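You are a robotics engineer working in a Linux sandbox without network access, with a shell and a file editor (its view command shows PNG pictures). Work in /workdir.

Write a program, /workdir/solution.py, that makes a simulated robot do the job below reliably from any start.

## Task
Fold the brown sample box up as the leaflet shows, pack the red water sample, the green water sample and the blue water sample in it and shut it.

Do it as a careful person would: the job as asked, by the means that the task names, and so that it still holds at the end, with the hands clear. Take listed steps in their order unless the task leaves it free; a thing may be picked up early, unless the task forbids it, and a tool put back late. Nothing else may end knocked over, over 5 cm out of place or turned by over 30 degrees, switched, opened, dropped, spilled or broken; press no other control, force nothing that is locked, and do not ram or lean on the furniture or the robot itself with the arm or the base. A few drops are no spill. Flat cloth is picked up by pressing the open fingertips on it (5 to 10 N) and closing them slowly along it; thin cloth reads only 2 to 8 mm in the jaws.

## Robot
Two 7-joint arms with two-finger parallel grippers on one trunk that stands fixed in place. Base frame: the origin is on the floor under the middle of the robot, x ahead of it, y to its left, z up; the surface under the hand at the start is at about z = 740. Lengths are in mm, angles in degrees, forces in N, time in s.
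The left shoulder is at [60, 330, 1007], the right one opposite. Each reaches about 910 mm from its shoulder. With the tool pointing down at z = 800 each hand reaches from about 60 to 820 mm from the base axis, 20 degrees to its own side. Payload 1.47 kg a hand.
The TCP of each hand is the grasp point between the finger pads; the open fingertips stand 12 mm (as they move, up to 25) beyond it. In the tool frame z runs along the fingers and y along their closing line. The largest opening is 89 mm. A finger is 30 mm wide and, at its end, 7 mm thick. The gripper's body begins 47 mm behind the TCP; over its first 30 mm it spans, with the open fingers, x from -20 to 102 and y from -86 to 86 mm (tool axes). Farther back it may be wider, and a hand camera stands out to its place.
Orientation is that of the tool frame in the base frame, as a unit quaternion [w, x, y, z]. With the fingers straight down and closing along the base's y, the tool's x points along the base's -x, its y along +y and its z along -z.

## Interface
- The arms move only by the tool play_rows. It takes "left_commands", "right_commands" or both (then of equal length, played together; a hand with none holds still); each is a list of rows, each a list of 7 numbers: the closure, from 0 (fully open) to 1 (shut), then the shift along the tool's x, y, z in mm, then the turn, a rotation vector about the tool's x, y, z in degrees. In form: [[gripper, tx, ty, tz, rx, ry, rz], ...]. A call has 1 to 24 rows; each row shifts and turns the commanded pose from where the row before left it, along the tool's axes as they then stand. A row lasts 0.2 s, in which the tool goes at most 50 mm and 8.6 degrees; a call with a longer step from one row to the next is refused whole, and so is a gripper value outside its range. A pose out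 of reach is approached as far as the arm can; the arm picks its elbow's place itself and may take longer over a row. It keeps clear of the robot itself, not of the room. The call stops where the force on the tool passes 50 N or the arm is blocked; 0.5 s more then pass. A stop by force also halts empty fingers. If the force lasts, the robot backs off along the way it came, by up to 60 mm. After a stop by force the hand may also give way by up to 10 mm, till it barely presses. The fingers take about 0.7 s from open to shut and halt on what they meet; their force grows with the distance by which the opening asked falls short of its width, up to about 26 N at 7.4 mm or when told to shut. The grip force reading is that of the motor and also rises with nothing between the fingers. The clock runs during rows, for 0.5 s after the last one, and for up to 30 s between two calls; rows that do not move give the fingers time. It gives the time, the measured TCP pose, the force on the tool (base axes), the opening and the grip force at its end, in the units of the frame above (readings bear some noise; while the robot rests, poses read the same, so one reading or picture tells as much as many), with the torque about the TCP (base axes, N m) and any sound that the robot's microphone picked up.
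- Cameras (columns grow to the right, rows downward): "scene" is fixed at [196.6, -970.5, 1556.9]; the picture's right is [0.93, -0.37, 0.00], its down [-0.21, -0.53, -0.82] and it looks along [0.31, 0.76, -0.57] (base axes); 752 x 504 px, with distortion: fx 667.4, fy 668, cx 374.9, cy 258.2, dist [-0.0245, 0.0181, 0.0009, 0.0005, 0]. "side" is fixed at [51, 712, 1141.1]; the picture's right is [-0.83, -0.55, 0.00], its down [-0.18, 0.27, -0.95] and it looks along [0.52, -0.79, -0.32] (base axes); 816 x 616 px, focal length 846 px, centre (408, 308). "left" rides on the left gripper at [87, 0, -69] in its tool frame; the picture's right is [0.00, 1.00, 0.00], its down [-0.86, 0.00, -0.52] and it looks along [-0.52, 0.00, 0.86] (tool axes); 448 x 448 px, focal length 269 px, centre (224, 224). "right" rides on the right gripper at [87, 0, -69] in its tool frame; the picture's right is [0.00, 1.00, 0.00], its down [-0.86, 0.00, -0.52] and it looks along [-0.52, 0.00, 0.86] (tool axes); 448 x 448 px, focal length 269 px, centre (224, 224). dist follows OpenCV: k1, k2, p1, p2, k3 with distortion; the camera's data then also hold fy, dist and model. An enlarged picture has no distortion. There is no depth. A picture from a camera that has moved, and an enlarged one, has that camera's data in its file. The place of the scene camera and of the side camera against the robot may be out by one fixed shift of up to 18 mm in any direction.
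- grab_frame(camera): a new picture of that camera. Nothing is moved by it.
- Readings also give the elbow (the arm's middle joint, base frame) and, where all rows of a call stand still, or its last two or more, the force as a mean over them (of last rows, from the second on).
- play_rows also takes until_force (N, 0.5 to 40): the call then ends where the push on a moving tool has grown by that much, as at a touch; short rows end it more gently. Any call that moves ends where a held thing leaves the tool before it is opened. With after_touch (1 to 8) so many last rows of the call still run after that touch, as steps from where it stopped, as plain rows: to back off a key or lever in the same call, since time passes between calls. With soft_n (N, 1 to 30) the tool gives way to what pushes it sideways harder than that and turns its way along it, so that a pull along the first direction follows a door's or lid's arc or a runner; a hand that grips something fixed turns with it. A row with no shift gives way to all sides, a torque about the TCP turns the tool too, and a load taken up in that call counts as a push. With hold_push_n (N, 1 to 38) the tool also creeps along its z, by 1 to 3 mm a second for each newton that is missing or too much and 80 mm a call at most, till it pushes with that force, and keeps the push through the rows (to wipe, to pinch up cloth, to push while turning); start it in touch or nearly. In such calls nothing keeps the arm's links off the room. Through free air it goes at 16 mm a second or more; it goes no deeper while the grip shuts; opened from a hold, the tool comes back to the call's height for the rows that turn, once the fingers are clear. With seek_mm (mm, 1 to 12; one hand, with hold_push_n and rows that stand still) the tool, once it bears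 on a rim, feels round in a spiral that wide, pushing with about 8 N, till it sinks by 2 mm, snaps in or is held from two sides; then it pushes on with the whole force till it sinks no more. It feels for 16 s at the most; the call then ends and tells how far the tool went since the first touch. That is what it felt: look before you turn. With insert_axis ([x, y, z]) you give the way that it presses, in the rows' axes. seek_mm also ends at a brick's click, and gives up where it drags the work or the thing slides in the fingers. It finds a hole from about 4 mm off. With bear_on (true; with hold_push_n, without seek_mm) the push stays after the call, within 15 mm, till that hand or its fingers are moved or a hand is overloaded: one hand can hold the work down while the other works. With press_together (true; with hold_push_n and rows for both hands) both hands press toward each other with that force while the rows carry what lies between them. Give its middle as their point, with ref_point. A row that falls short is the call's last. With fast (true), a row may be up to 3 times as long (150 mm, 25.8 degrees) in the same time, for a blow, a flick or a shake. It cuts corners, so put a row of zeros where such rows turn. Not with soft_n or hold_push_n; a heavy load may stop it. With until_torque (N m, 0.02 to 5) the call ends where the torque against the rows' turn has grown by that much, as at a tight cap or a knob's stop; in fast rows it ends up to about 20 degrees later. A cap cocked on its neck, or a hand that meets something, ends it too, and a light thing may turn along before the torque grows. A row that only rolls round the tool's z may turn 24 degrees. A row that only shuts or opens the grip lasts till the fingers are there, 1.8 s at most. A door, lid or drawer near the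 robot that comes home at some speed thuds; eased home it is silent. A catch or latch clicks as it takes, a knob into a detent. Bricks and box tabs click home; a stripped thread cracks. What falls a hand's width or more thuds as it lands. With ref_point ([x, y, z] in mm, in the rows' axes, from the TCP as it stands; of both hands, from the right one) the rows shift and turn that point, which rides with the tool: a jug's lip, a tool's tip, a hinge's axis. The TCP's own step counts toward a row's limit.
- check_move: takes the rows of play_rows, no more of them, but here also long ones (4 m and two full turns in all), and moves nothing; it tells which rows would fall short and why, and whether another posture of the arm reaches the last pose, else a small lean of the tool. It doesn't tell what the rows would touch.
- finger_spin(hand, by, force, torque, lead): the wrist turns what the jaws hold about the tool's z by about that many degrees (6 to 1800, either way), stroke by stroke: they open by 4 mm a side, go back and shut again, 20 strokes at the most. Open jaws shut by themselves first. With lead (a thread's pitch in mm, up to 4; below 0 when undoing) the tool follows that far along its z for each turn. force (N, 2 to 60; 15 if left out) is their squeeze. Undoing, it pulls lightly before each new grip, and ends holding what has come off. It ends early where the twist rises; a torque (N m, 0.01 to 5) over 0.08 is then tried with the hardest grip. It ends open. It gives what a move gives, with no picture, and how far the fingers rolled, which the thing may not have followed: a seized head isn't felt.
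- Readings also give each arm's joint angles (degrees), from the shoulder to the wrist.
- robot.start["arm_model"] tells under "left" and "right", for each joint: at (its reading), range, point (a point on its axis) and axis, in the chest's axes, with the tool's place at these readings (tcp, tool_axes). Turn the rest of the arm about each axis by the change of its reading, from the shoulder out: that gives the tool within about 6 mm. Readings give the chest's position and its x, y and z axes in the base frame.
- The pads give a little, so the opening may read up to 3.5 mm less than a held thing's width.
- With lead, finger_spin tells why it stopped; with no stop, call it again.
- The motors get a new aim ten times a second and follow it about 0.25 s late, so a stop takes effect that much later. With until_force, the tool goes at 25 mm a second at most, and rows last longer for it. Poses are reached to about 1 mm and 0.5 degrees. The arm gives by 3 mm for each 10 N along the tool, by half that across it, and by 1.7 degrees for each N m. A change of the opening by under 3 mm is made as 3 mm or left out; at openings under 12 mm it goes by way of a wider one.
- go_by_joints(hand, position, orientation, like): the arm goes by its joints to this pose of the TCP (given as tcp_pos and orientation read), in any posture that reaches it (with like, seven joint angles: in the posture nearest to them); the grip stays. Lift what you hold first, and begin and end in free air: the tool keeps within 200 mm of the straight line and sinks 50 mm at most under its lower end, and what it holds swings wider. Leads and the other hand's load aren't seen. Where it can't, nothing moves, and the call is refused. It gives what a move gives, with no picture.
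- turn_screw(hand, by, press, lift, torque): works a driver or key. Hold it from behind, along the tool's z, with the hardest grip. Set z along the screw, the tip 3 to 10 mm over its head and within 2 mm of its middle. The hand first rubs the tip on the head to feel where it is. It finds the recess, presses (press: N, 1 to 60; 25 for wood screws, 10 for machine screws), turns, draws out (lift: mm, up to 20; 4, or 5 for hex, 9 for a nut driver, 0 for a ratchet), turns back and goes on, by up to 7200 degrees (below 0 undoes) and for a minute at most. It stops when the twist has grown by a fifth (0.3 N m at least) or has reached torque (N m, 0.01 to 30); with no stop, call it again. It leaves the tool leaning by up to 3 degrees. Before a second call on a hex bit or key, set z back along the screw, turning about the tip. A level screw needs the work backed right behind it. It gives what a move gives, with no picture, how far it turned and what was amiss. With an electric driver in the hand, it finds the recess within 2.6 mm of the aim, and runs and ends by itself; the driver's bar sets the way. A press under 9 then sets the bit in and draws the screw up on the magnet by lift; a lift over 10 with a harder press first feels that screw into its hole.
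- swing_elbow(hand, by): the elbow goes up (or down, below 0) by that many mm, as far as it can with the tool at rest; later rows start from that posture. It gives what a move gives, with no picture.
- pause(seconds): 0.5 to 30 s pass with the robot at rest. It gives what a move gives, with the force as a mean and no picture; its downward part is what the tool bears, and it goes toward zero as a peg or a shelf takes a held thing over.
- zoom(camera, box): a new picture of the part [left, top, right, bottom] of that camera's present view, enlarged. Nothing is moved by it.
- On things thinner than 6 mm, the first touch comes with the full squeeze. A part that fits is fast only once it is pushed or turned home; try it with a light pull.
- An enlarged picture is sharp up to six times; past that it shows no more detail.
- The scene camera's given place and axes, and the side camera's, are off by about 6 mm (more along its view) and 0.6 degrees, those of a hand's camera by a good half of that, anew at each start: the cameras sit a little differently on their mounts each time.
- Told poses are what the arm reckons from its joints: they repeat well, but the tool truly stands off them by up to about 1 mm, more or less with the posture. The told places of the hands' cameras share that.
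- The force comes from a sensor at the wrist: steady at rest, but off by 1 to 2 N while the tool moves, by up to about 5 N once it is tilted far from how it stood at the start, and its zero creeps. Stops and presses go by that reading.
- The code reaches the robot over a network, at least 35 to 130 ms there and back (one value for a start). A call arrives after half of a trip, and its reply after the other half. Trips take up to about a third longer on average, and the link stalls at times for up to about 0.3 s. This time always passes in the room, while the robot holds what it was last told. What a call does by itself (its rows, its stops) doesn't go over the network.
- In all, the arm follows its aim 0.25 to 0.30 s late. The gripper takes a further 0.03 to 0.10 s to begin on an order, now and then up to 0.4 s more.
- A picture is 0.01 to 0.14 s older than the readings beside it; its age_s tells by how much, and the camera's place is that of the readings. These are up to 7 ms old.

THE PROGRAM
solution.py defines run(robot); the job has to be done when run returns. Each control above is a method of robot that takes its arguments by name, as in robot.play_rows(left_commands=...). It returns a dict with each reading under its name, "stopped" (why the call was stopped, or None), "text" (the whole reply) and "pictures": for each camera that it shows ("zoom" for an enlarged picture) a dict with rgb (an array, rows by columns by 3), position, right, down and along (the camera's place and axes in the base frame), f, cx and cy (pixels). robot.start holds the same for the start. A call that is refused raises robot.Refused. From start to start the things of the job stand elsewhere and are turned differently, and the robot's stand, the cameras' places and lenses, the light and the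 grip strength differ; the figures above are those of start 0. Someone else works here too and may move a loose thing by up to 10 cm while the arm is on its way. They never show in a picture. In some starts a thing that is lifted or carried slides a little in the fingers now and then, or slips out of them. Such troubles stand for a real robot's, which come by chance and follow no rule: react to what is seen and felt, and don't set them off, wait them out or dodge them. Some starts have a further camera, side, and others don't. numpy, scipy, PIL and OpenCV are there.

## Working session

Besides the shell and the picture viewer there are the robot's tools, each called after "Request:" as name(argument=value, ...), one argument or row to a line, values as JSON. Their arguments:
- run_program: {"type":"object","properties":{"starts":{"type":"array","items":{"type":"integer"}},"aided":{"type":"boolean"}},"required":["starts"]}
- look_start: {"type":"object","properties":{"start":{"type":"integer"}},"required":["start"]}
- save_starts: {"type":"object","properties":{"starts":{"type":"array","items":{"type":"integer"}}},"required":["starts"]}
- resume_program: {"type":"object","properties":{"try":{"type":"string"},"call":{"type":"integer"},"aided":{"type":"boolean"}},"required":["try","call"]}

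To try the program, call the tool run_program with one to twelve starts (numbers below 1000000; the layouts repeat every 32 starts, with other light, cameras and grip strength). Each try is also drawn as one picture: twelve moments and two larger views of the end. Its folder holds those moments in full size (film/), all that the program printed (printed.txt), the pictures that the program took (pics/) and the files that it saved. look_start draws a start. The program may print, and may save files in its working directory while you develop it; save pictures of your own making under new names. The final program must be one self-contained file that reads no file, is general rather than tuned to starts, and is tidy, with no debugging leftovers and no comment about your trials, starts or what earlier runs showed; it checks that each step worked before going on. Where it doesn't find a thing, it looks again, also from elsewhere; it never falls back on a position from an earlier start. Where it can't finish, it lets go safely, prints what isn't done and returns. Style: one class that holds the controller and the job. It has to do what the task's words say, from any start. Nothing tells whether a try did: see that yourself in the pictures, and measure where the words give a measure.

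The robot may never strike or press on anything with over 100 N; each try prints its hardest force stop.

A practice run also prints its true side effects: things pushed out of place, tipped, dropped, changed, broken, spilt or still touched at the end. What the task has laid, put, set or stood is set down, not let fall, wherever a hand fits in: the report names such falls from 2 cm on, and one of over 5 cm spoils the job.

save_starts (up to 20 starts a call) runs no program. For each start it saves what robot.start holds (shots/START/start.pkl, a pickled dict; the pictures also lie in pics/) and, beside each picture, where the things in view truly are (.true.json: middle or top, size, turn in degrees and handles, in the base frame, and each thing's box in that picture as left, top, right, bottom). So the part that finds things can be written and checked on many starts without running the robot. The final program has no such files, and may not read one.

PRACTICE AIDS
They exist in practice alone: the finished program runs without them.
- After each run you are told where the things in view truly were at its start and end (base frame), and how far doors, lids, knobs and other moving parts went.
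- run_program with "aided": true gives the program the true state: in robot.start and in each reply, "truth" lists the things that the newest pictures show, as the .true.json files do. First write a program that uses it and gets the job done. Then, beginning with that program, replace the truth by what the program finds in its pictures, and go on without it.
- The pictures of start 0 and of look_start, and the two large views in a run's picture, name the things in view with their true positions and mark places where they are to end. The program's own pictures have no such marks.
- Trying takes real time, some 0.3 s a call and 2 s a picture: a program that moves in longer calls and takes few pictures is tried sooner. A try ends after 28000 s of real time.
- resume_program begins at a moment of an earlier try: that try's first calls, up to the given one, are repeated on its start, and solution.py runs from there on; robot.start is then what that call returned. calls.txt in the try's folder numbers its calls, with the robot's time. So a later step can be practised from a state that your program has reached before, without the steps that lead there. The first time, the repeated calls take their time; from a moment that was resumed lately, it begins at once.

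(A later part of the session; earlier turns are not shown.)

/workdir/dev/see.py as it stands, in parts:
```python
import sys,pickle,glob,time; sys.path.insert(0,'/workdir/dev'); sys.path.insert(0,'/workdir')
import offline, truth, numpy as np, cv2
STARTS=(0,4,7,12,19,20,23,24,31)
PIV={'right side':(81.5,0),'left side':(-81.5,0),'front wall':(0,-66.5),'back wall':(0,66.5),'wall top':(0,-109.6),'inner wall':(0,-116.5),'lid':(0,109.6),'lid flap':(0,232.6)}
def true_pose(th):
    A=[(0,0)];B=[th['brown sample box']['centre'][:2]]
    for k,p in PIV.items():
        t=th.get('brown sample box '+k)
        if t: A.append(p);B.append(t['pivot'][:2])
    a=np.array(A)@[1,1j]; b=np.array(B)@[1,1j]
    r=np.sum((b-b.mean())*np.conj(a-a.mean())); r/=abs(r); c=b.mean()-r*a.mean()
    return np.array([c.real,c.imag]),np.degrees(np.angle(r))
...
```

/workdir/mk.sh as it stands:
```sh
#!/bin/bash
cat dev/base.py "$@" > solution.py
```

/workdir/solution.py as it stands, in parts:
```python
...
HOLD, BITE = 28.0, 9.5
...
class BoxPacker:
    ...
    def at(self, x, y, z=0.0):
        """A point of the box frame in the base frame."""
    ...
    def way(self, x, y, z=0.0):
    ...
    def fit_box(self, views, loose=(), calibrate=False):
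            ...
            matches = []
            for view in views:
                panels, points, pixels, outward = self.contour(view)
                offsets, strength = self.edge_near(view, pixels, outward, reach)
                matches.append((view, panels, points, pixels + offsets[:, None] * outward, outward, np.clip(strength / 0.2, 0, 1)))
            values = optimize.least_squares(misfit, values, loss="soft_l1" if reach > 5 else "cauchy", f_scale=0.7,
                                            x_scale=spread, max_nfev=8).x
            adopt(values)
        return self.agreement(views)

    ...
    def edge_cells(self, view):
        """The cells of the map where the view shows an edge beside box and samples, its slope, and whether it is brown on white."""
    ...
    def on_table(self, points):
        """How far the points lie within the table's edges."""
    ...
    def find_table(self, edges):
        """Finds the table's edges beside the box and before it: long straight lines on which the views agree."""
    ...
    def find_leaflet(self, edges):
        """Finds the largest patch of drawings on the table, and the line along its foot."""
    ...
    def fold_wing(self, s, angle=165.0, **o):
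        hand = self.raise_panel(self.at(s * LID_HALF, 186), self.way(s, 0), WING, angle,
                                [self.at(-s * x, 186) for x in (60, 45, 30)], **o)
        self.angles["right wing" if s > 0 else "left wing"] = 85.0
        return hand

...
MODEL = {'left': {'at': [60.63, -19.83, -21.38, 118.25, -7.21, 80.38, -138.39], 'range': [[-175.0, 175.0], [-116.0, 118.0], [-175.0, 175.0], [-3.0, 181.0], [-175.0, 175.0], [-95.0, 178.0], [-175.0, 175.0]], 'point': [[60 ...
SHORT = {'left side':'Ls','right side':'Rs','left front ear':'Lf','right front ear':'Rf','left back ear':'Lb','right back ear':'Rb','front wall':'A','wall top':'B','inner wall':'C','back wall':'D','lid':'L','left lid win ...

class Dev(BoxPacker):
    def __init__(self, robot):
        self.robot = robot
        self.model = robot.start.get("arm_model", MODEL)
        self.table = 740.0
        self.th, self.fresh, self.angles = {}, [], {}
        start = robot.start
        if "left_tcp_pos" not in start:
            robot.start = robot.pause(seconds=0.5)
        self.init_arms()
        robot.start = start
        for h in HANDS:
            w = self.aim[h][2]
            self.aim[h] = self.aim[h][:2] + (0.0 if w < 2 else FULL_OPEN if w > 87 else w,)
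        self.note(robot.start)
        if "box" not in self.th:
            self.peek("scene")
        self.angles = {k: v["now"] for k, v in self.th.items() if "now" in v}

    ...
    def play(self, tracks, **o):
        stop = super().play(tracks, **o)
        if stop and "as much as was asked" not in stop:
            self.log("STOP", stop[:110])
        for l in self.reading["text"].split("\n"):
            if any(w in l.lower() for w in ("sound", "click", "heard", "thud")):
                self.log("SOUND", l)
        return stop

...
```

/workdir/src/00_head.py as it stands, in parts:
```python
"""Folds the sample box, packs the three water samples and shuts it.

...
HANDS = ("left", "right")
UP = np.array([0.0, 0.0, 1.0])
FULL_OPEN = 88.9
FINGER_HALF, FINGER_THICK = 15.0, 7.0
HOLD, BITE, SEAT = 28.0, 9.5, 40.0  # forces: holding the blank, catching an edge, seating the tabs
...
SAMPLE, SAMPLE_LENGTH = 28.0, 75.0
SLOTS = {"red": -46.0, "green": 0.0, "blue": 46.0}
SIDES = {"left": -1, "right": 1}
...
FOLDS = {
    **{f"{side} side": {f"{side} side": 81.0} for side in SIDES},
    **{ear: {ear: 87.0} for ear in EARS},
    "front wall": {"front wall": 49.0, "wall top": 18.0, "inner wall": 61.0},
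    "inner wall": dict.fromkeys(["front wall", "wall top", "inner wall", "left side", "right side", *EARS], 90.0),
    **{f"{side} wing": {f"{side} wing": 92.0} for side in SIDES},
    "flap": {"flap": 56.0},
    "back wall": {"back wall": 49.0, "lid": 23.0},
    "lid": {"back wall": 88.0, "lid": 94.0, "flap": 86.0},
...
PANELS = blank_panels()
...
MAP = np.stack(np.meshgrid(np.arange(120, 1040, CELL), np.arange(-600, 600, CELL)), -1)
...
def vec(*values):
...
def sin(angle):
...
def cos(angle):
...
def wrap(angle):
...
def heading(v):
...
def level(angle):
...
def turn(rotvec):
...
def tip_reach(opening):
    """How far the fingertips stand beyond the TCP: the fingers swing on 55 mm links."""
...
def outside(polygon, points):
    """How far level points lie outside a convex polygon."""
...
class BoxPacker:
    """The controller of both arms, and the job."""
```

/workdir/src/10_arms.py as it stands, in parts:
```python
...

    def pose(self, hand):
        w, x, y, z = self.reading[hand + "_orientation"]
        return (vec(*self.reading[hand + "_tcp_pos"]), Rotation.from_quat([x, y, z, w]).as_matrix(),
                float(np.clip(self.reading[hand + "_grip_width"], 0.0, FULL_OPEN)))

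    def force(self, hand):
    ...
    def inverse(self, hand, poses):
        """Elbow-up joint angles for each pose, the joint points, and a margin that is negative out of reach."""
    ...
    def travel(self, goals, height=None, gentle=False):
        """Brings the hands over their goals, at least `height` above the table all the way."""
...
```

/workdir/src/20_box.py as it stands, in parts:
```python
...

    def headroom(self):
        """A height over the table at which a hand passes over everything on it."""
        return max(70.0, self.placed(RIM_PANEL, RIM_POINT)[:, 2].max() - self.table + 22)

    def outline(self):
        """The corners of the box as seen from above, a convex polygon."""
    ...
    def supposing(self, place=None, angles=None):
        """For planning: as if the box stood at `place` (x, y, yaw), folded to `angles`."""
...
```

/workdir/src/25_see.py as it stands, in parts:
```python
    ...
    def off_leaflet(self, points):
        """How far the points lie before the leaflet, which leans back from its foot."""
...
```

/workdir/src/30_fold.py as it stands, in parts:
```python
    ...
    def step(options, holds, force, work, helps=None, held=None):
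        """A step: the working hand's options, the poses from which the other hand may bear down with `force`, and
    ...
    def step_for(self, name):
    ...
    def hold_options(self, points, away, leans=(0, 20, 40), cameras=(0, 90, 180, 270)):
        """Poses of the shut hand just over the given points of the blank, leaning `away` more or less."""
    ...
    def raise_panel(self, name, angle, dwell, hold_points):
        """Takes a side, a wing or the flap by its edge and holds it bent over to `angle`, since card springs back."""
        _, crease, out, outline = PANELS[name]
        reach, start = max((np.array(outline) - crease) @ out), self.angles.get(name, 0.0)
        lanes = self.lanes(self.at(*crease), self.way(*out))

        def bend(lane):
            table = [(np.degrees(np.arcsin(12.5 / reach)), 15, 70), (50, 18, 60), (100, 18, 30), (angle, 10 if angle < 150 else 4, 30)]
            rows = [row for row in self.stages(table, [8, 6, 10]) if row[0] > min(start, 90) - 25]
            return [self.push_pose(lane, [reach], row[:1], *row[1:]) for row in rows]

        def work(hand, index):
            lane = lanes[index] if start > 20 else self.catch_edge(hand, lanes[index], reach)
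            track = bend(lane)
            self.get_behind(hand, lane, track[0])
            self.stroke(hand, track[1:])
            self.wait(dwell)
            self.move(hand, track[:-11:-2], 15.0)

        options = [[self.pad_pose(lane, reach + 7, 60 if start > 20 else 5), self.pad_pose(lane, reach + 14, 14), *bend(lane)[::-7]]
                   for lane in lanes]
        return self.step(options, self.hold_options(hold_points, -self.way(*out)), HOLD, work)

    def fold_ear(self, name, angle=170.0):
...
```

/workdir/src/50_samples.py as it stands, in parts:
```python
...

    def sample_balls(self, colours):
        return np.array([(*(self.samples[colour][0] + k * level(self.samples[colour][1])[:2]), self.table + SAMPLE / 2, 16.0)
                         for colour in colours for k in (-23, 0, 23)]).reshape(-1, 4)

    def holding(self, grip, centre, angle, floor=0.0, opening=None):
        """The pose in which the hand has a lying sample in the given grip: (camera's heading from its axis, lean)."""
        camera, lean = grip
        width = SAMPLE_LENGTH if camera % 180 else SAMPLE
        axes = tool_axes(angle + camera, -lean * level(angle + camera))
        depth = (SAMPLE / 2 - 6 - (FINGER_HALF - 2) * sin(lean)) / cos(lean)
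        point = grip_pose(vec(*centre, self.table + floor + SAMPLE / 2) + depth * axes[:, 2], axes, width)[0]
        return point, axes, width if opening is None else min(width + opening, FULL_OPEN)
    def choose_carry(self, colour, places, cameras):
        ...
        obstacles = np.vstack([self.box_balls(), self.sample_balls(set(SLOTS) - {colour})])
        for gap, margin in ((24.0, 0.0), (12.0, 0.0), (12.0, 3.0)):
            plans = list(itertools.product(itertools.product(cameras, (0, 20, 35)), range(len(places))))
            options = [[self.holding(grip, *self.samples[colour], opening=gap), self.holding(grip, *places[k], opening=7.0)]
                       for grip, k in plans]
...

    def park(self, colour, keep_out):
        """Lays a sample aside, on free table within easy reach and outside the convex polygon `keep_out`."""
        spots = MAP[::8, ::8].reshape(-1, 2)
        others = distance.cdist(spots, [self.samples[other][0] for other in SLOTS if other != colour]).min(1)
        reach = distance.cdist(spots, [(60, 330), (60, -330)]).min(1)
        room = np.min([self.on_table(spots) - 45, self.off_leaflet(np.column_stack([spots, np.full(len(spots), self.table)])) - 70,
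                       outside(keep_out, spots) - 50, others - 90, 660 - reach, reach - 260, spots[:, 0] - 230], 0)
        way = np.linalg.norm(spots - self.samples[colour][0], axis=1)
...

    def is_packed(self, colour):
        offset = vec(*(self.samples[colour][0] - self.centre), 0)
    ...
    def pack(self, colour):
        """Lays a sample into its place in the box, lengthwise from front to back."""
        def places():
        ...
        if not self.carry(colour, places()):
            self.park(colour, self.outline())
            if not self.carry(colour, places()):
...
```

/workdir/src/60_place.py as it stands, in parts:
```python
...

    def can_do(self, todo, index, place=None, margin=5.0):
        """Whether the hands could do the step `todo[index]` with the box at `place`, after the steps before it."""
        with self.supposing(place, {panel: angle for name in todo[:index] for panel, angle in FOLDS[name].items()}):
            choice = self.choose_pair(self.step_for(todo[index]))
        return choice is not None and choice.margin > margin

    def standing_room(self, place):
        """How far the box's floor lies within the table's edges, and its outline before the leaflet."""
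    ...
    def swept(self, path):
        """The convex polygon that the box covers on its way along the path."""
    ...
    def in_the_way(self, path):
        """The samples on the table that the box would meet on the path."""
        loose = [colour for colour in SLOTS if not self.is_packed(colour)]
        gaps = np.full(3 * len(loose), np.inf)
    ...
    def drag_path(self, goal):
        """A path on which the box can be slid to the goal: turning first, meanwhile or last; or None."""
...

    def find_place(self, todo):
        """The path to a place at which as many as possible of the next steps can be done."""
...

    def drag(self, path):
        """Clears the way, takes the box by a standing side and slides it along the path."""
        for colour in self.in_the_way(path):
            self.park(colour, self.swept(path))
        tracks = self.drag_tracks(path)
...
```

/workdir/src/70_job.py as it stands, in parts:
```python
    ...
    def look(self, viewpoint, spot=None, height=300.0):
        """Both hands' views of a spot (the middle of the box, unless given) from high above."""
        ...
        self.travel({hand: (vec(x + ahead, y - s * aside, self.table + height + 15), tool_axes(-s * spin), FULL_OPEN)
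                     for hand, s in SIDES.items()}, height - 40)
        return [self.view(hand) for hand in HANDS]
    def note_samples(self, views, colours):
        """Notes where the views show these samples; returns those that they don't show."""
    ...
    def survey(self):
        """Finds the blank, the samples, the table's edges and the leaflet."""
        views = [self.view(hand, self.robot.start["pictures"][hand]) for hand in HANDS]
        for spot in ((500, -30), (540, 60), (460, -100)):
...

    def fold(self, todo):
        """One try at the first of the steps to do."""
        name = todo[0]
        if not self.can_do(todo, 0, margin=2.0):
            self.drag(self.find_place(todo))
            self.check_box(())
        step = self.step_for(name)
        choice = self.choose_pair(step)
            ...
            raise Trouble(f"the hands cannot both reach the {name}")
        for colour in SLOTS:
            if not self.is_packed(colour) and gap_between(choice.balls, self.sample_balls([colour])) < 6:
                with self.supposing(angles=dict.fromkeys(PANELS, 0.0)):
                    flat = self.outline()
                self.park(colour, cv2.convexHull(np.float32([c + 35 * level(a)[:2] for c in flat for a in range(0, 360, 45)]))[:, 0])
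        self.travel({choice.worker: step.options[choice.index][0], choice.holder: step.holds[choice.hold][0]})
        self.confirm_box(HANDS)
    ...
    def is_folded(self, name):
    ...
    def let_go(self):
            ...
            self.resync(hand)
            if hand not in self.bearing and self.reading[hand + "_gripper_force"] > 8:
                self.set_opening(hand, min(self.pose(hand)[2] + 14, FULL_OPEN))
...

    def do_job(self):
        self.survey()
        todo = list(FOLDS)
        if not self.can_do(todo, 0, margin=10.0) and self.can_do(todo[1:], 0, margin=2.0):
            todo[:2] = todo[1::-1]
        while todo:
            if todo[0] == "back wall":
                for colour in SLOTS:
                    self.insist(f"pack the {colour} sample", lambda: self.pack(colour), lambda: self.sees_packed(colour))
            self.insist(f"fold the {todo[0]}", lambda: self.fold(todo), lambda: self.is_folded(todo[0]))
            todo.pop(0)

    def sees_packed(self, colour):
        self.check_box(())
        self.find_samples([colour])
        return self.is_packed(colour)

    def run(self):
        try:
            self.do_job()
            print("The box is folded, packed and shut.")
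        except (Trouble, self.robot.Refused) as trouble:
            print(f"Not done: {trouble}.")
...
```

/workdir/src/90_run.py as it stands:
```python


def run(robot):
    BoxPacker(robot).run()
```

```bash
cd /workdir && python3 - <<'E'
p='/workdir/src/10_arms.py'; s=open(p).read()
s='''    def __init__(self, robot):
        self.robot, self.reading, self.model = robot, robot.start, robot.start["arm_model"]
        self.chest = vec(*self.reading["chest position"]), np.array(self.reading["chest axes"], float).T
        self.aim = {hand: self.pose(hand) for hand in HANDS}
        self.bearing = set()
        self.table, self.borders, self.leaflet = TABLE, [], None
        self.mounts = {hand: np.zeros(6) for hand in HANDS}
        self.centre, self.yaw, self.angles = vec(500, 0), 0.0, {}
        self.samples, self.packed = {}, set()
        self.todo = list(FOLDS)

    # ---- Arm control. A pose is (TCP, tool axes, opening). ----

'''+s[s.index('    def pose(self, hand)'):]
open(p,'w').write(s)
p='/workdir/src/00_head.py'; s=open(p).read()
s=s.replace('FULL_OPEN = 88.9\n','TABLE = 740.0\nFULL_OPEN = 88.9\n')
open(p,'w').write(s)

p='/workdir/src/50_samples.py'; s=open(p).read()
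s=s.replace('''    def sample_balls(self, colours):
        return np.array([(*(self.samples[colour][0] + k * level(self.samples[colour][1])[:2]), self.table + SAMPLE / 2, 16.0)
                         for colour in colours for k in (-23, 0, 23)]).reshape(-1, 4)
''','''    def loose_samples(self):
        return [colour for colour in SLOTS if colour not in self.packed]

    def sample_balls(self, colours):
        return np.array([(*(self.samples[colour][0] + k * level(self.samples[colour][1])[:2]), self.table + SAMPLE / 2, 16.0)
                         for colour in colours for k in (-23, 0, 23)]).reshape(-1, 4)
''')
s=s.replace('def is_packed(self, colour)','def in_slot(self, colour)')
open(p,'w').write(s)

p='/workdir/src/60_place.py'; s=open(p).read()
s=s.replace('''    def can_do(self, todo, index, place=None, margin=5.0):
        """Whether the hands could do the step `todo[index]` with the box at `place`, after the steps before it."""
        with self.supposing(place, {panel: angle for name in todo[:index] for panel, angle in FOLDS[name].items()}):
            choice = self.choose_pair(self.step_for(todo[index]))
        return choice is not None and choice.margin > margin
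''','''    def ease(self, index, place=None):
        """The margin with which the hands could do a step of those to do, with the box at `place`."""
        with self.supposing(place, {panel: angle for name in self.todo[:index] for panel, angle in FOLDS[name].items()}):
            choice = self.choose_pair(self.step_for(self.todo[index]))
        return choice.margin if choice else 0.0

    def steps_doable(self, place, margin, first=0):
        return next((k for k in range(first, len(self.todo)) if self.ease(k, place) <= margin), len(self.todo))
''')
s=s.replace("loose = [colour for colour in SLOTS if not self.is_packed(colour)]","loose = self.loose_samples()")
a=s.index('    def find_place'); b=s.index('    def drag(self')
s=s[:a]+'''    def better_place(self):
        """The path to a place at which more of the next steps can be done than here, as many as possible; or None."""
        ranked = []
        for place in itertools.product(range(380, 621, 30), range(-210, 151, 30), range(-180, 180, 30)):
            swing = abs(wrap(place[2] - self.yaw))
            if swing < 135 and (self.standing_room(place) > (15, 20)).all():
                crowd = len(self.in_the_way([None, place]))
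                ranked.append((np.linalg.norm(place[:2] - self.centre) / 60 + swing / 30 + 2 * crowd, place))
        best, most, hard = None, self.steps_doable(None, 2.0), []
        for _, place in sorted(ranked):
            if most == len(self.todo):
                break
            failed = next((k for k in dict.fromkeys([*hard, *range(most, -1, -1)]) if self.ease(k, place) <= 5.0), None)
            if failed is not None:
                hard = [failed] + [k for k in hard if k != failed][:2]
            elif path := self.drag_path(place):
                best, most = path, self.steps_doable(place, 5.0, most + 1)
        return best

'''+s[b:]
open(p,'w').write(s)

p='/workdir/src/70_job.py'; s=open(p).read()
s=s.replace("[colour for colour in SLOTS if not self.is_packed(colour)]","self.loose_samples()")
s=s.replace('''    def fold(self, todo):
        """One try at the first of the steps to do."""
        name = todo[0]
        if not self.can_do(todo, 0, margin=2.0):
            self.drag(self.find_place(todo))
            self.check_box(())
''','''    def fold(self, name):
        """One try at the next step."""
        if self.ease(0) <= 2.0:
            self.make_way()
''')
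s=s.replace('''        for colour in SLOTS:
            if not self.is_packed(colour) and gap''','''        for colour in self.loose_samples():
            if gap''')
s=s.replace('''    def fold(self, name):''','''    def make_way(self):
        """Slides the box to where more of the next steps can be done, if there is such a place."""
        path = any(self.angles.get(f"{side} side", 0) > 60 for side in SIDES) and self.better_place()
        if path:
            self.drag(path)
            self.check_box(())

    def fold(self, name):''')
a=s.index('    def do_job'); b=s.index('    def run(self')
s=s[:a]+'''    def do_job(self):
        self.survey()
        if self.ease(1) > self.ease(0):
            self.todo[:2] = self.todo[1::-1]
        self.go_on()

    def go_on(self):
        while self.todo:
            name = self.todo[0]
            if len(self.todo) == len(FOLDS) - 1 or name == "back wall":
                self.insist("slide the box", self.make_way, lambda: True)
            for colour in self.loose_samples() if name == "back wall" else ():
                self.insist(f"pack the {colour} sample", lambda: self.pack(colour), lambda: self.is_packed(colour))
                self.packed.add(colour)
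            self.insist(f"fold the {name}", lambda: self.fold(name), lambda: self.is_folded(name))
            self.todo.pop(0)

    def is_packed(self, colour):
        self.check_box(())
        return self.in_slot(colour)

'''+s[b:]
open(p,'w').write(s)
E
cat > dev/devsub.py <<'E'


import pickle, time, traceback
np.set_printoptions(precision=1, suppress=True, linewidth=200)
SHORT = {'left side':'Ls','right side':'Rs','left front ear':'Lf','right front ear':'Rf','left back ear':'Lb','right back ear':'Rb','front wall':'A','wall top':'B','inner wall':'C','back wall':'D','lid':'L','left wing':'Lw','right wing':'Rw','flap':'F'}
PIV = {'right side':(81.5,0),'left side':(-81.5,0),'front wall':(0,-66.5),'back wall':(0,66.5)}
STATE = ("table", "borders", "leaflet", "mounts", "centre", "yaw", "angles", "samples", "packed", "todo", "model", "chest")


class Proxy:
    def __init__(self, robot, dev):
        self._r, self._d = robot, dev
        self.start, self.Refused = robot.start, robot.Refused

    def __getattr__(self, name):
        f = getattr(self._r, name)
        def call(**k):
            r = f(**k)
            self._d.calls += 1
            self._d.note(r)
            return r
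        return call


class Dev(BoxPacker):
    guided = False

    def __init__(self, robot, resume=None):
        self.calls, self.th, self.fresh, self.shots, self.states, self.tag, self.quiet = 0, {}, set(), [], {}, "", False
        self.file = open("log.txt", "w")
        proxy = Proxy(robot, self)
        self.note(robot.start)
        if resume:
            self.calls, state = resume
            proxy.start = {**proxy.pause(seconds=0.5), "arm_model": state["model"]}
        super().__init__(proxy)
        if resume:
            self.__dict__.update(state)
            for h in HANDS:
                w = self.aim[h][2]
                self.aim[h] = self.aim[h][:2] + (0.0 if w < 2 else FULL_OPEN if w > 87 else w,)

    def log(self, *a):
        print(f"[{self.calls} {self.reading['time_s']:.0f}s]", *a, file=self.file, flush=True)

    def note(self, r):
        t = r.get("truth")
        if t:
            t = t.get("things", []) if isinstance(t, dict) else t
            names = [x["name"].replace("brown sample box", "").replace("lid wing", "wing").replace("lid flap", "flap").replace(" water sample", "").strip() or "box" for x in t]
            self.th.update(zip(names, t))
            self.fresh |= set(names)

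    def true_place(self):
        if "box" not in self.fresh:
            return None
        A, B = [(0, 0)], [self.th["box"]["centre"][:2]]
        for k, p in PIV.items():
            if k in self.fresh:
                A.append(p); B.append(self.th[k]["pivot"][:2])
        a, b = np.array(A) @ [1, 1j], np.array(B) @ [1, 1j]
        r = np.exp(1j * np.radians(self.th["box"]["yaw"]))
        if len(A) > 3:
            r = np.sum((b - b.mean()) * np.conj(a - a.mean())); r /= abs(r)
        c = b.mean() - r * a.mean()
        return vec(c.real, c.imag), float(np.degrees(np.angle(r)))

    def true_angles(self):
        return {k: self.th[k]["now"] for k in SHORT if k in self.th}

    def state(self):
        return pickle.loads(pickle.dumps({k: getattr(self, k) for k in STATE}))

    def save(self):
        self.states[self.calls] = self.state()
        pickle.dump((self.shots, self.states), open("dev.pkl", "wb"))

    def view(self, hand, picture=None):
        if hand == "left" or self.calls != getattr(self, "last_view", -1):
            self.fresh = set()
        v = super().view(hand, picture)
        self.last_view = self.calls
        st = self.state(); st.pop("model")
        self.shots.append(dict(call=self.calls, hand=hand, tag=self.tag, state=st, fresh=set(self.fresh), truth=dict(self.th), place=self.true_place(),
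                               reading={k: x for k, x in self.reading.items() if k not in ("pictures", "text", "truth", "arm_model")}))
        return v

    def compare(self, what, loose=()):
        place = self.true_place()
        text = f"{what} at {self.centre} {self.yaw:.1f} " + " ".join(f"{SHORT[k]}={self.angles[k]:.0f}" for k in loose)
        if place:
            e, a = self.centre - place[0], wrap(self.yaw - place[1])
            bad = np.linalg.norm(e) > 4 or abs(a) > 1.6
            text += f" err {e} {a:.1f} {'VISION-OFF' if bad else ''} true " + " ".join(f"{SHORT[k]}={x:.0f}" for k, x in self.true_angles().items() if abs(x) > 1.5)
            if self.guided:
                if bad:
                    self.centre, self.yaw = place
                if what == "check":
                    self.angles.update(self.true_angles())
        self.log("##", text)

    def survey(self):
        self.tag = "survey"
        super().survey()
        self.compare("survey")
        self.log("## table", round(self.table, 1), [(round(heading(n)), round(l)) for n, l in self.borders], "leaflet", self.leaflet and (round(heading(self.leaflet[0])), round(self.leaflet[1])), self.samples)

    def fit_box(self, *a, **k):
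        r = super().fit_box(*a, **k)
        self.log("agreement", round(r, 2))
        return r

    def confirm_box(self, hands):
        self.tag = "hover " + self.todo[0]
        super().confirm_box(hands)
        self.compare("hover")

    def check_box(self, loose):
        self.tag = "check " + ",".join(loose)
        r = super().check_box(loose)
        self.compare("check", loose)
        return r

    def insist(self, what, attempt, done):
        self.save()
        self.log("#### ", what)
        def tried():
            try:
                attempt()
            except (Trouble, self.robot.Refused) as e:
                self.log("## TROUBLE", e)
                raise
        super().insist(what, tried, done)

    def choose_pair(self, step):
        c = super().choose_pair(step)
        self.last_choice = c
        return c

    def bear_down(self, hand, force):
        c = self.last_choice
        self.log("## pair", round(c.margin), c.worker, c.index, c.holder, c.hold)
        super().bear_down(hand, force)

    def drag(self, path):
        self.log("## drag", path[0], "->", path[-1], self.in_the_way(path))
        super().drag(path)

    def carry(self, colour, places, *a):
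        self.tag = "carry " + colour
        self.log("## carry", colour, self.samples[colour], "->", places[0][:2])
        r = super().carry(colour, places, *a)
        self.log("## carried", r, self.samples[colour])
        return r

    def choose_carry(self, *a):
        r = super().choose_carry(*a)
        self.log("## grip", r and r[:3])
        return r

    def st(self, hand, tag=""):
        p, R = self.pose(hand), np.array([self.way(1, 0), self.way(0, 1), UP])
        tip = p[0] + p[1][:, 2] * tip_reach(p[2])
        self.log(tag, hand[0], "tip", R @ (tip - self.at(0, 0)), "e", R @ (p[0] - self.aim[hand][0]), "F", R @ self.force(hand), "w", round(p[2], 1), round(self.aim[hand][2], 1), "g", self.reading[hand + "_gripper_force"])

    def play(self, tracks, **o):
        stop = super().play(tracks, **o)
        for hand in tracks:
            self.st(hand, f"{len(tracks[hand]):2d}")
        if stop and "as much as was asked" not in stop:
            self.log("## STOP", stop[:120])
        for l in self.reading["text"].split("\n"):
            if l.startswith("heard"):
                self.log("## SOUND", l)
        return stop

    def run(self):
        try:
            super().run()
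        except Exception:
            self.log("## CRASH", traceback.format_exc())
            print("CRASH")
        self.save()
        self.log("## END", self.todo)
E
cat > build.py <<'E'
#!/usr/bin/env python3
"""build.py            -> final program
build.py dev [guided] [RUN CALL] [extra.py] -> dev program (resuming from the state saved in RUN at CALL)"""
import sys,glob,pickle,os
parts=[open(p).read() for p in sorted(glob.glob('/workdir/src/[0-8]*.py'))]
a=sys.argv[1:]
if a:
    parts.append(open('/workdir/dev/devsub.py').read())
    resume='None'
    runs=[x for x in a if x.startswith('runs/')]
    if runs:
        call=int(a[a.index(runs[0])+1]); states=pickle.load(open(f'/workdir/{runs[0]}/dev.pkl','rb'))[1]
        k=max(c for c in states if c<=call); print('state of call',k,states[k]['todo'][:1])
        resume=f'({call}, pickle.loads({pickle.dumps(states[k])!r}))'
    parts.append(f'''

Dev.guided = {'guided' in a}
RESUME = {resume}
if RESUME:
    Dev.do_job = Dev.go_on


def run(robot):
    Dev(robot, RESUME).run()
''')
    parts+=['\n\n'+open(x).read() for x in a if x.endswith('.py')]
else:
    parts.append(open('/workdir/src/90_run.py').read())
open(os.environ.get('OUT','/workdir/solution.py'),'w').write(''.join(parts))
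compile(''.join(parts),'solution.py','exec')
E
cat > dev/offline.py <<'E'
import pickle,sys,types,glob,numpy as np
sys.path.insert(0,'/workdir')
def load():
    m=types.ModuleType('sol'); src=''.join(open(p).read() for p in sorted(glob.glob('/workdir/src/[0-8]*.py')))
    open('/tmp/sol.py','w').write(src)
    exec(compile(src,'/tmp/sol.py','exec'),m.__dict__); return m
class Fake:
    def __init__(s,n): s.start=pickle.load(open(f'/workdir/shots/{n%32}/start.pkl','rb'))
def make(S,n=3,centre=(422,-26),yaw=-91):
    d=S.BoxPacker(Fake(n)); d.centre=np.array(centre,float); d.yaw=yaw
    return d
E
cat > dev/scenes.py <<'E'
"""caches the surveyed scenes of run 049"""
import sys; sys.path.insert(0,'/workdir/dev')
from see import *
S=offline.load(); out={}
for s in STARTS:
    d,views,th=survey(S,s); c,y=true_pose(th)
    d.centre,d.yaw=c.copy(),y; d.fit_box(views,calibrate=True)
    d.note_samples(views,list(S.SLOTS))
    E=[d.edge_cells(v) for v in views]; d.find_table(E); d.find_leaflet(E)
    out[s]={k:getattr(d,k) for k in ("table","borders","leaflet","centre","yaw","samples")}
    print(s,[(round(S.heading(n)),round(l)) for n,l in d.borders],round(S.heading(d.leaflet[0])),round(d.leaflet[1]),d.standing_room(None),[round(float(d.on_table(v[0]))) for v in d.samples.values()],[round(float(d.off_leaflet(np.array([[*v[0],740]]))[0])) for v in d.samples.values()])
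pickle.dump(out,open('/workdir/dev/scenes.pkl','wb'))
E
python3 dev/scenes.py
cat > dev/plan.py <<'E'
import sys,time,pickle; sys.path.insert(0,'/workdir/dev')
import offline, numpy as np
from multiprocessing import Pool
np.set_printoptions(precision=0,suppress=True)
S=offline.load(); SC=pickle.load(open('/workdir/dev/scenes.pkl','rb'))
def job(s):
    d=offline.make(S,s); d.__dict__.update(SC[s]); L=[f"{s} {d.centre} {d.yaw:.0f}"]; t=time.time()
    e=d.ease(0),d.ease(1); L.append(f"first {e[0]:.0f} {e[1]:.0f}")
    if e[1]>e[0]: d.todo[:2]=d.todo[1::-1]
    while d.todo:
        n=d.todo[0]
        if len(d.todo)==len(S.FOLDS)-1 or n=='back wall' or (d.angles and d.ease(0)<=2):
            p=d.better_place()
            if p: L.append(f"DRAG{p[-1]}{[c[0] for c in d.in_the_way(p)]}"); d.centre,d.yaw=p[-1][:2],p[-1][2]
        L.append(f"{''.join(w[0] for w in n.split())}{d.ease(0):.0f}")
        d.angles.update(S.FOLDS[n]); d.todo.pop(0)
    return ' '.join(L)+f" t={time.time()-t:.0f}"
if __name__=='__main__':
    with Pool(2) as p:
        for r in p.imap(job,[int(a) for a in sys.argv[1:]] or sorted(SC)): print(r,flush=True)
E
OMP_NUM_THREADS=1 OPENBLAS_NUM_THREADS=1 timeout 550 python3 dev/plan.py
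```

```text
0 [(-90, 297), (180, -242)] 12 742 [192.03616147   9.96330519] [123, 90, 219] [380, 153, 219]
4 [(-136, -257), (135, -196)] -40 711 [108.43170828  17.13701733] [88, 68, 160] [60, 362, 273]
7 [(135, -246), (-135, -102)] -39 802 [96.35981763 73.91921863] [30, 57, 181] [323, 142, 285]
12 [(135, -197), (-135, -99)] -38 752 [72.57017229 75.51182852] [90, 42, 316] [304, 209, 153]
19 [(135, -195), (-135, -49)] -39 765 [104.19692307  70.11912068] [89, 125, 244] [387, 275, 242]
20 [(135, -196), (-136, -61)] -33 757 [111.40963048  13.64597343] [83, 33, 371] [402, 235, 87]
23 [(-90, 249), (180, -162), (180, -194)] 3 672 [80.05457094 45.97262678] [51, 39, 200] [256, 152, 243]
24 [(135, -198), (-135, -147)] -39 750 [95.44195245 61.78825303] [48, 42, 343] [415, 247, 134]
31 [(180, -396), (-90, 248)] -2 967 [104.94110103 108.52104803] [50, 64, 140] [426, 189, 396]
0 [570.  -9.] 75 first 30 30 ls30 DRAG[530.   0.  60.][] rs30 lbe28 rbe30 lfe30 rfe30 fw30 iw25 lw30 rw11 f14 bw12 l14 t=4
4 [616.  78.] -142 first 11 20 rs20 DRAG[ 560.   90. -180.][] ls6 lbe6 rbe30 lfe30 rfe30 fw19 iw25 lw17 DRAG[ 620.  150. -210.]['g'] rw19 f30 DRAG[ 620.  120. -180.][] bw20 l25 t=18
7 [523. -68.] -142 first 27 27 ls27 DRAG[470. -90. -90.]['r'] rs30 lbe30 rbe30 lfe30 rfe16 fw25 iw25 lw14 rw19 DRAG[470. -90. -30.][] f30 bw30 l25 t=31
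12 [543.  27.] -161 first 26 26 ls26 DRAG[ 560.   60. -210.]['r'] rs12 lbe30 rbe30 lfe10 rfe30 fw30 iw20 lw30 rw19 f30 bw28 l25 t=10
19 [517. -35.] -157 first 30 26 ls30 DRAG[ 560.   60. -210.]['g'] rs12 lbe30 rbe30 lfe10 rfe30 fw30 iw20 lw30 rw19 f30 bw28 l25 t=14
20 [ 551. -201.] 47 first 0 0 ls0 DRAG[ 530. -150.   30.][] rs30 lbe30 rbe30 lfe30 rfe30 fw30 iw18 lw30 rw18 f28 bw8 l25 t=4
23 [350. -25.] -97 first 25 22 ls25 DRAG[380. -60. -30.]['r'] rs30 lbe30 rbe30 lfe18 rfe30 fw11 iw25 lw23 rw19 f30 bw23 l14 t=5
24 [512. -16.] -146 first 29 30 rs30 DRAG[ 530.   90. -210.]['r', 'g'] ls20 lbe30 rbe30 lfe30 rfe30 fw30 iw25 lw30 rw19 f30 bw20 l25 t=23
31 [576. -32.] -96 first 30 30 ls30 DRAG[ 530.   90. -210.]['r', 'b'] rs20 lbe30 rbe30 lfe30 rfe30 fw30 iw25 lw30 DRAG[ 620.   60. -210.]['r', 'b'] rw19 f30 bw15 l18 t=26
```

```bash
cd /workdir && python3 - <<'E'
p='/workdir/src/30_fold.py'; s=open(p).read()
s=s.replace('''        return self.step(options, self.hold_options(hold_points, -self.way(*out)), HOLD, work)
''','''        aways = [turn(aside * UP) @ -self.way(*out) for aside in ((0,) if self.has_side_up() else (0, -70, 70))]
        return self.step(options, [hold for away in aways for hold in self.hold_options(hold_points, away)], HOLD, work)
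''')
open(p,'w').write(s)
p='/workdir/src/20_box.py'; s=open(p).read()
s=s.replace('''    def headroom(self):''','''    def has_side_up(self):
        return any(self.angles.get(f"{side} side", 0.0) > 60 for side in SIDES)

    def headroom(self):''')
open(p,'w').write(s)
p='/workdir/src/70_job.py'; s=open(p).read()
s=s.replace('any(self.angles.get(f"{side} side", 0) > 60 for side in SIDES) and','self.has_side_up() and')
open(p,'w').write(s)
E
cat > dev/dry.py <<'E'
"""runs the job against a kinematic fake, to catch plain errors"""
import sys,time,pickle; sys.path.insert(0,'/workdir/dev')
import offline, numpy as np
from scipy.spatial.transform import Rotation as R
S=offline.load(); SC=pickle.load(open('/workdir/dev/scenes.pkl','rb'))
class Robot(offline.Fake):
    class Refused(Exception): pass
    def init(s,d): s.d=d; s.p={h:list(d.pose(h)) for h in S.HANDS}; s.t=0; s.f={h:0 for h in S.HANDS}; s.n=0; s.worst=99
    def reply(s,stop=None):
        r={'stopped':stop,'text':'heard: click','time_s':s.t}; s.n+=1
        for h,(p,a,w) in s.p.items():
            j,_,m=s.d.inverse(h,[(p,a,w)]); s.worst=min(s.worst,m[0])
            if m[0]<0: print('   out of reach',h,p.round(),m.round(),s.d.todo[:1])
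            r.update({h+'_tcp_pos':p,h+'_orientation':np.roll(R.from_matrix(a).as_quat(),1),h+'_grip_width':w+5*(15<w<22 or 66<w<68),h+'_ft_force':[0,0,s.f[h]],h+'_joint angles':j[0],h+'_gripper_force':0})
        return r
    def pause(s,seconds): s.t+=seconds; return s.reply()
    def play_rows(s,fast=False,until_force=None,hold_push_n=0,**k):
        for h in S.HANDS:
            rows=k.get(h+'_commands')
            if rows:
                assert len(rows)<=24; s.f[h]=hold_push_n; n=len(rows)
                for g,*r in rows:
                    assert np.linalg.norm(r[:3])<=50*(1+2*fast) and np.linalg.norm(r[3:])<=8.6*(1+2*fast),r
                    p,a,_=s.p[h]; s.p[h]=[p+a@r[:3],a@S.turn(r[3:]),(1-g)*S.FULL_OPEN]
        s.t+=0.5+0.2*n
        return s.reply('stopped in row 1' if until_force and n<7 else None)
class Dry(S.BoxPacker):
    def survey(s): s.look(1,(500,-30))
    def view(s,h): return None
    def fit_box(s,*a,**k): return 1
    def note_samples(s,*a): return []
    def check_box(s,loose): s.look(0)
    def is_folded(s,n): s.check_box(()); return True
    def sight_sample(s,v,c): return 0,*s.samples[c]
    def catch_edge(s,h,lane,*a): return lane
    def choose_carry(s,c,*a):
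        r=super().choose_carry(c,*a); print('  carry',c,r and (r[:3],r[3][0].round())); return r
    def drag(s,p): print('  drag',p[-1].round()); super().drag(p)
for n in map(int,sys.argv[1:]):
    r=Robot(n); d=Dry(r); r.init(d); d.__dict__.update(SC[n]); t=time.time(); print('start',n); d.run(); print('  sim',round(r.t),'calls',r.n,'cpu',round(time.time()-t),'worst',round(r.worst))
E
export OMP_NUM_THREADS=1 OPENBLAS_NUM_THREADS=1; (python3 dev/dry.py 0 4 7 12 19 > /tmp/a.txt 2>&1 & python3 dev/dry.py 20 23 24 31 > /tmp/b.txt 2>&1; wait); cat /tmp/a.txt /tmp/b.txt | cut -c1-150
```

```text
start 0
  drag [530.   0.  60.]
   out of reach right [ 621.  -53. 1031.] [-15.] ['front wall']
  carry red None
  carry red (('right', (0, 0), 24.0), array([ 376., -184.]))
  carry red None
While trying to pack the red sample: the red sample cannot be brought to the box.
  carry red None
  carry red (('left', (0, 0), 24.0), array([ 376., -184.]))
  carry red None
While trying to pack the red sample: the red sample cannot be brought to the box.
  carry red None
  carry red (('left', (0, 0), 24.0), array([ 376., -184.]))
  carry red None
While trying to pack the red sample: the red sample cannot be brought to the box.
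  carry red None
  carry red (('left', (0, 0), 24.0), array([ 376., -184.]))
  carry red None
While trying to pack the red sample: the red sample cannot be brought to the box.
Not done: could not pack the red sample.
  sim 329 calls 182 cpu 9 worst -15
start 4
  drag [ 560.   90. -180.]
   out of reach left [ 634.   90. 1030.] [-41.] ['left side']
   out of reach right [ 630.    8. 1024.] [-8.] ['left back ear']
  carry green (('left', (270, 0), 24.0), array([696., 328.]))
   out of reach left [ 613.  156. 1027.] [-13.] ['inner wall']
   out of reach right [ 623.  -96. 1029.] [-26.] ['left wing']
  drag [ 620.  150. -210.]
   out of reach left [ 691.  109. 1025.] [-13.] ['right wing']
   out of reach right [ 557.  -28. 1026.] [-11.] ['right wing']
  drag [ 620.  120. -180.]
   out of reach left [ 702.  120. 1025.] [-14.] ['back wall']
  carry red None
  carry red (('right', (0, 0), 24.0), array([440.,   8.]))
  carry red None
While trying to pack the red sample: the red sample cannot be brought to the box.
  carry red None
  carry red (('right', (0, 0), 24.0), array([440.,   8.]))
  carry red None
While trying to pack the red sample: the red sample cannot be brought to the box.
  carry red None
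  carry red (('right', (0, 0), 24.0), array([440.,   8.]))
  carry red None
While trying to pack the red sample: the red sample cannot be brought to the box.
  carry red None
  carry red (('right', (0, 0), 24.0), array([440.,   8.]))
  carry red None
While trying to pack the red sample: the red sample cannot be brought to the box.
Not done: could not pack the red sample.
  sim 360 calls 207 cpu 24 worst -41
start 7
   out of reach left [ 581.  -22. 1030.] [-3.] ['left side']
  drag [470. -90. -90.]
  carry red (('right', (0, 20), 24.0), array([600., 136.]))
   out of reach right [ 690.  -90. 1024.] [-13.] ['left front ear']
   out of reach left [ 610.  -90. 1024.] [-31.] ['right front ear']
   out of reach right [ 524.  -90. 1026.] [-18.] ['front wall']
   out of reach left [ 656.  -27. 1029.] [-1.] ['left wing']
  drag [ 410.  -90. -120.]
  carry red None
  carry red (('left', (0, 0), 24.0), array([600., 136.]))
  carry red None
While trying to pack the red sample: the red sample cannot be brought to the box.
  carry red None
  carry red (('left', (0, 0), 24.0), array([600., 136.]))
  carry red None
While trying to pack the red sample: the red sample cannot be brought to the box.
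  carry red None
  carry red (('left', (0, 0), 24.0), array([600., 136.]))
  carry red None
While trying to pack the red sample: the red sample cannot be brought to the box.
  carry red None
  carry red (('left', (0, 0), 24.0), array([600., 136.]))
  carry red None
While trying to pack the red sample: the red sample cannot be brought to the box.
Not done: could not pack the red sample.
  sim 358 calls 200 cpu 39 worst -31
start 12
   out of reach left [ 613.   52. 1030.] [-22.] ['left side']
  drag [ 560.   60. -210.]
  carry red (('right', (0, 0), 24.0), array([ 568., -312.]))
   out of reach right [ 594.   40. 1026.] [-32.] ['right side']
   out of reach right [ 641.   79. 1039.] [-4.] ['inner wall']
  carry red None
  carry red (('right', (0, 0), 24.0), array([ 568., -312.]))
  carry red None
While trying to pack the red sample: the red sample cannot be brought to the box.
  carry red None
  carry red (('right', (0, 0), 24.0), array([ 568., -312.]))
  carry red None
While trying to pack the red sample: the red sample cannot be brought to the box.
  carry red None
  carry red (('right', (0, 0), 24.0), array([ 568., -312.]))
  carry red None
While trying to pack the red sample: the red sample cannot be brought to the box.
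  carry red None
  carry red (('right', (0, 0), 24.0), array([ 568., -312.]))
  carry red None
While trying to pack the red sample: the red sample cannot be brought to the box.
Not done: could not pack the red sample.
  sim 341 calls 191 cpu 16 worst -32
start 19
   out of reach left [ 585.   -6. 1030.] [-13.] ['left side']
  drag [ 560.   60. -210.]
  carry green (('right', (0, 0), 24.0), array([ 536., -376.]))
   out of reach right [ 594.   40. 1026.] [-31.] ['right side']
  carry blue (('left', (0, 20), 24.0), array([696., 296.]))
   out of reach right [ 641.   79. 1039.] [-4.] ['inner wall']
  carry red None
  carry red (('right', (0, 0), 24.0), array([280., -88.]))
  carry red None
While trying to pack the red sample: the red sample cannot be brought to the box.
  carry red None
  carry red (('left', (0, 0), 24.0), array([280., -88.]))
  carry red None
While trying to pack the red sample: the red sample cannot be brought to the box.
  carry red None
  carry red (('left', (0, 0), 24.0), array([280., -88.]))
  carry red None
While trying to pack the red sample: the red sample cannot be brought to the box.
  carry red None
  carry red (('left', (0, 0), 24.0), array([280., -88.]))
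  carry red None
While trying to pack the red sample: the red sample cannot be brought to the box.
Not done: could not pack the red sample.
  sim 351 calls 200 cpu 20 worst -31
start 20
  carry green (('right', (180, 20), 24.0), array([600.,  72.]))
  drag [ 530. -150.   30.]
   out of reach right [ 594. -113. 1030.] [-8.] ['right side']
   out of reach right [ 609. -180. 1027.] [-6.] ['inner wall']
  carry red (('left', (0, 0), 24.0), array([568., 200.]))
  carry red None
  carry red (('left', (0, 0), 24.0), array([568., 200.]))
  carry red None
While trying to pack the red sample: the red sample cannot be brought to the box.
  carry red None
  carry red (('left', (0, 0), 24.0), array([568., 200.]))
  carry red None
While trying to pack the red sample: the red sample cannot be brought to the box.
  carry red None
  carry red (('left', (0, 0), 24.0), array([568., 200.]))
  carry red None
While trying to pack the red sample: the red sample cannot be brought to the box.
  carry red None
  carry red (('left', (0, 0), 24.0), array([568., 200.]))
  carry red None
While trying to pack the red sample: the red sample cannot be brought to the box.
Not done: could not pack the red sample.
  sim 368 calls 201 cpu 9 worst -8
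start 23
  drag [380. -60. -30.]
  carry red (('left', (0, 0), 24.0), array([504., 264.]))
   out of reach left [ 444.  -97. 1030.] [-4.] ['right side']
   out of reach right [ 516.   77. 1026.] [-11.] ['left wing']
  carry red None
  carry red (('left', (0, 0), 24.0), array([504., 264.]))
  carry red None
While trying to pack the red sample: the red sample cannot be brought to the box.
  carry red None
  carry red (('left', (0, 0), 24.0), array([504., 264.]))
  carry red None
While trying to pack the red sample: the red sample cannot be brought to the box.
  carry red None
  carry red (('left', (0, 0), 24.0), array([504., 264.]))
  carry red None
While trying to pack the red sample: the red sample cannot be brought to the box.
  carry red None
  carry red (('left', (0, 0), 24.0), array([504., 264.]))
  carry red None
While trying to pack the red sample: the red sample cannot be brought to the box.
Not done: could not pack the red sample.
  sim 352 calls 192 cpu 11 worst -11
start 24
  drag [ 560.   60. -210.]
  carry red (('left', (0, 0), 24.0), array([696., 264.]))
  carry green (('left', (0, 0), 24.0), array([312., -24.]))
   out of reach right [ 633.   18. 1024.] [-13.] ['right side']
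   out of reach right [ 594.   40. 1026.] [-32.] ['right side']
   out of reach right [ 641.   79. 1039.] [-4.] ['inner wall']
  carry green (('right', (0, 0), 24.0), array([ 600., -280.]))
  carry red None
  carry red (('left', (0, 0), 24.0), array([696., 264.]))
  carry red None
While trying to pack the red sample: the red sample cannot be brought to the box.
  carry red None
  carry red (('left', (0, 0), 24.0), array([696., 264.]))
  carry red None
While trying to pack the red sample: the red sample cannot be brought to the box.
  carry red None
  carry red (('left', (0, 0), 24.0), array([696., 264.]))
  carry red None
While trying to pack the red sample: the red sample cannot be brought to the box.
  carry red None
  carry red (('left', (0, 0), 24.0), array([696., 264.]))
  carry red None
While trying to pack the red sample: the red sample cannot be brought to the box.
Not done: could not pack the red sample.
  sim 370 calls 211 cpu 30 worst -32
start 31
  drag [ 530.   90. -210.]
  carry red (('left', (0, 0), 24.0), array([472., 328.]))
  carry blue (('left', (0, 0), 24.0), array([600., 328.]))
   out of reach right [ 577.   63. 1026.] [-28.] ['right side']
   out of reach right [ 609.  116. 1026.] [-0.] ['inner wall']
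  drag [ 620.   60. -210.]
  carry red None
  carry red (('left', (0, 0), 24.0), array([472., 328.]))
  carry red None
While trying to pack the red sample: the red sample cannot be brought to the box.
  carry red None
  carry red (('left', (0, 0), 24.0), array([472., 328.]))
  carry red None
While trying to pack the red sample: the red sample cannot be brought to the box.
  carry red None
  carry red (('left', (0, 0), 24.0), array([472., 328.]))
  carry red None
While trying to pack the red sample: the red sample cannot be brought to the box.
  carry red None
  carry red (('left', (0, 0), 24.0), array([472., 328.]))
  carry red None
While trying to pack the red sample: the red sample cannot be brought to the box.
Not done: could not pack the red sample.
  sim 373 calls 211 cpu 33 worst -28
```

```bash
cd /workdir && python3 - <<'E'
p='/workdir/src/00_head.py'; s=open(p).read()
s=s.replace('{"red": -46.0, "green": 0.0, "blue": 46.0}','{"red": -45.0, "green": 0.0, "blue": 45.0}')
open(p,'w').write(s)
p='/workdir/src/50_samples.py'; s=open(p).read()
s=s.replace('depth = (SAMPLE / 2 - 6 - (FINGER_HALF - 2) * sin(lean)) / cos(lean)','depth = (SAMPLE / 2 - max(9.0, 5 + FINGER_HALF * sin(lean))) / cos(lean)')
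s=s.replace('''((24.0, 0.0), (12.0, 0.0), (12.0, 3.0)):''','''((24.0, 2.5), (12.0, 2.5), (8.0, 6.0)):''')
s=s.replace("self.holding(grip, *places[k], opening=7.0)]","self.holding(grip, *places[k])]")
s=s.replace('''    def park(self, colour, keep_out):
        """Lays a sample aside, on free table within easy reach and outside the convex polygon `keep_out`."""
        spots = MAP[::8, ::8].reshape(-1, 2)
''','''    def park(self, colour, path):
        """Lays a sample aside: on free table, within easy reach, and clear of the box on its path and of the work on it."""
        with self.supposing(path[-1], dict.fromkeys(PANELS, 0.0)):
            elbow_room = [self.at(x, y)[:2] for x in (-165, 165) for y in (-50, 220)] + [self.at(0, y)[:2] for y in (-200, 320)]
            keep_out = cv2.convexHull(np.float32([*self.outline(), *elbow_room]))[:, 0]
        spots = MAP[::8, ::8].reshape(-1, 2)
''')
s=s.replace("outside(keep_out, spots) - 50, others - 90,","outside(keep_out, spots) - 45, outside(self.swept(path), spots) - 55, others - 90,\n                      ")
s=s.replace("self.park(colour, self.outline())","self.park(colour, [None])")
open(p,'w').write(s)
p='/workdir/src/60_place.py'; s=open(p).read()
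s=s.replace("self.park(colour, self.swept(path))","self.park(colour, path)")
open(p,'w').write(s)
p='/workdir/src/70_job.py'; s=open(p).read()
a=s.index("                with self.supposing(angles=dict.fromkeys"); b=s.index("        self.travel({choice.worker")
s=s[:a]+"                self.park(colour, [None])\n"+s[b:]
s=s.replace("for hand, s in SIDES.items()}, height - 40)","for hand, s in SIDES.items()})")
open(p,'w').write(s)
E
export OMP_NUM_THREADS=1 OPENBLAS_NUM_THREADS=1; (python3 dev/dry.py 0 4 7 12 19 > /tmp/a.txt 2>&1 & python3 dev/dry.py 20 23 24 31 > /tmp/b.txt 2>&1; wait); cat /tmp/a.txt /tmp/b.txt | sed "s/array//; s/[()', ]\+/ /g; s/\. / /g" | tr '\n' ';' | sed 's/start/\nstart/g; s/The box is folded packed and shut./OK/g' | cut -c1-600
```

```text
start 0; drag [530 0 60.]; carry red right 0 0 24.0 [504 -37.] ; carry green right 0 0 24.0 [527 2.] ; carry blue right 0 0 24.0 [549 41.] ; out of reach right [668 -80 863.] [-49.] [ lid ]; out of reach left [498 19 804.] [-15.] [ lid ]; out of reach right [668 -80 863.] [-49.] [ lid ]; out of reach left [498 19 804.] [-15.] [ lid ]; out of reach left [498 19 804.] [-15.] [ lid ]; out of reach left [498 19 804.] [-15.] [ lid ]; out of reach left [498 19 804.] [-15.] [ lid ];OK; sim 384 calls 194 cpu 8 worst -49;
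start 4; drag [ 560 90 -180.]; carry green left 270 0 24.0 [696 328.] ; drag [ 620 150 -210.]; drag [ 620 120 -180.]; carry red right 0 20 24.0 [665 116.] ; carry green left 0 0 24.0 [620 116.] ; carry blue left 180 0 24.0 [575 116.] ;OK; sim 399 calls 216 cpu 25 worst 4;
start 7; drag [470 -90 -90.]; carry red left 0 0 24.0 [632 168.] ; drag [ 410 -90 -120.]; carry red left 0 0 24.0 [436 -53.] ; carry green right 0 0 24.0 [413 -92.] ; carry blue left 0 20 24.0 [ 391 -131.] ;OK; sim 411 calls 209 cpu 39 worst 14;
start 12; drag [ 560 60 -210.]; carry red right 0 0 24.0 [ 568 -312.] ; carry red right 0 0 24.0 [597 34.] ; carry green right 0 0 24.0 [558 57.] ; carry blue None; carry blue left 270 20 24.0 [696 296.] ; carry blue left 0 0 24.0 [519 79.] ;OK; sim 401 calls 212 cpu 16 worst 10;
start 19; drag [ 560 60 -210.]; carry green right 0 0 24.0 [ 536 -376.] ; carry blue left 0 20 24.0 [696 296.] ; carry red right 0 0 24.0 [597 34.] ; carry green right 0 0 24.0 [558 57.] ; carry blue left 0 0 24.0 [519 79.] ;OK; sim 395 calls 211 cpu 21 worst 10;
start 20; carry green right 180 0 24.0 [600 72.] ; drag [ 530 -150 30.]; carry green left 0 0 24.0 [632 136.] ; carry red left 0 0 24.0 [632 264.] ; carry red left 0 0 24.0 [ 489 -169.] ; carry green left 0 0 24.0 [ 528 -147.] ; carry blue right 0 20 24.0 [ 567 -124.] ;OK; sim 422 calls 220 cpu 9 worst 9;
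start 23; drag [380 -60 -30.]; carry red left 0 0 24.0 [504 296.] ; carry red left 0 0 24.0 [343 -34.] ; carry green right 0 0 24.0 [382 -57.] ; carry blue right 0 0 24.0 [421 -79.] ; out of reach right [ 300 -198 863.] [-3.] [ lid ]; out of reach right [ 300 -198 863.] [-3.] [ lid ];OK; sim 395 calls 203 cpu 11 worst -3;
start 24; drag [ 560 60 -210.]; carry red left 0 0 24.0 [696 296.] ; carry green right 0 0 24.0 [ 600 -344.] ; carry red left 0 0 24.0 [597 34.] ; carry green right 0 0 24.0 [558 57.] ; carry blue left 0 35 8.0 [519 79.] ;OK; sim 404 calls 212 cpu 29 worst 10;
start 31; drag [ 530 90 -210.]; carry red left 0 0 24.0 [696 296.] ; carry blue left 0 0 24.0 [536 360.] ; drag [ 620 60 -210.]; carry red left 0 0 24.0 [657 34.] ; carry green None; carry green None; carry green right 90 20 24.0 [472 264.] ; carry green left 0 0 24.0 [618 57.] ; carry blue left 0 0 24.0 [579 79.] ; out of reach left [703 205 862.] [-35.] [ lid ]; out of reach left [703 205 862.] [-35.] [ lid ];OK; sim 432 calls 230 cpu 32 worst -35;
```

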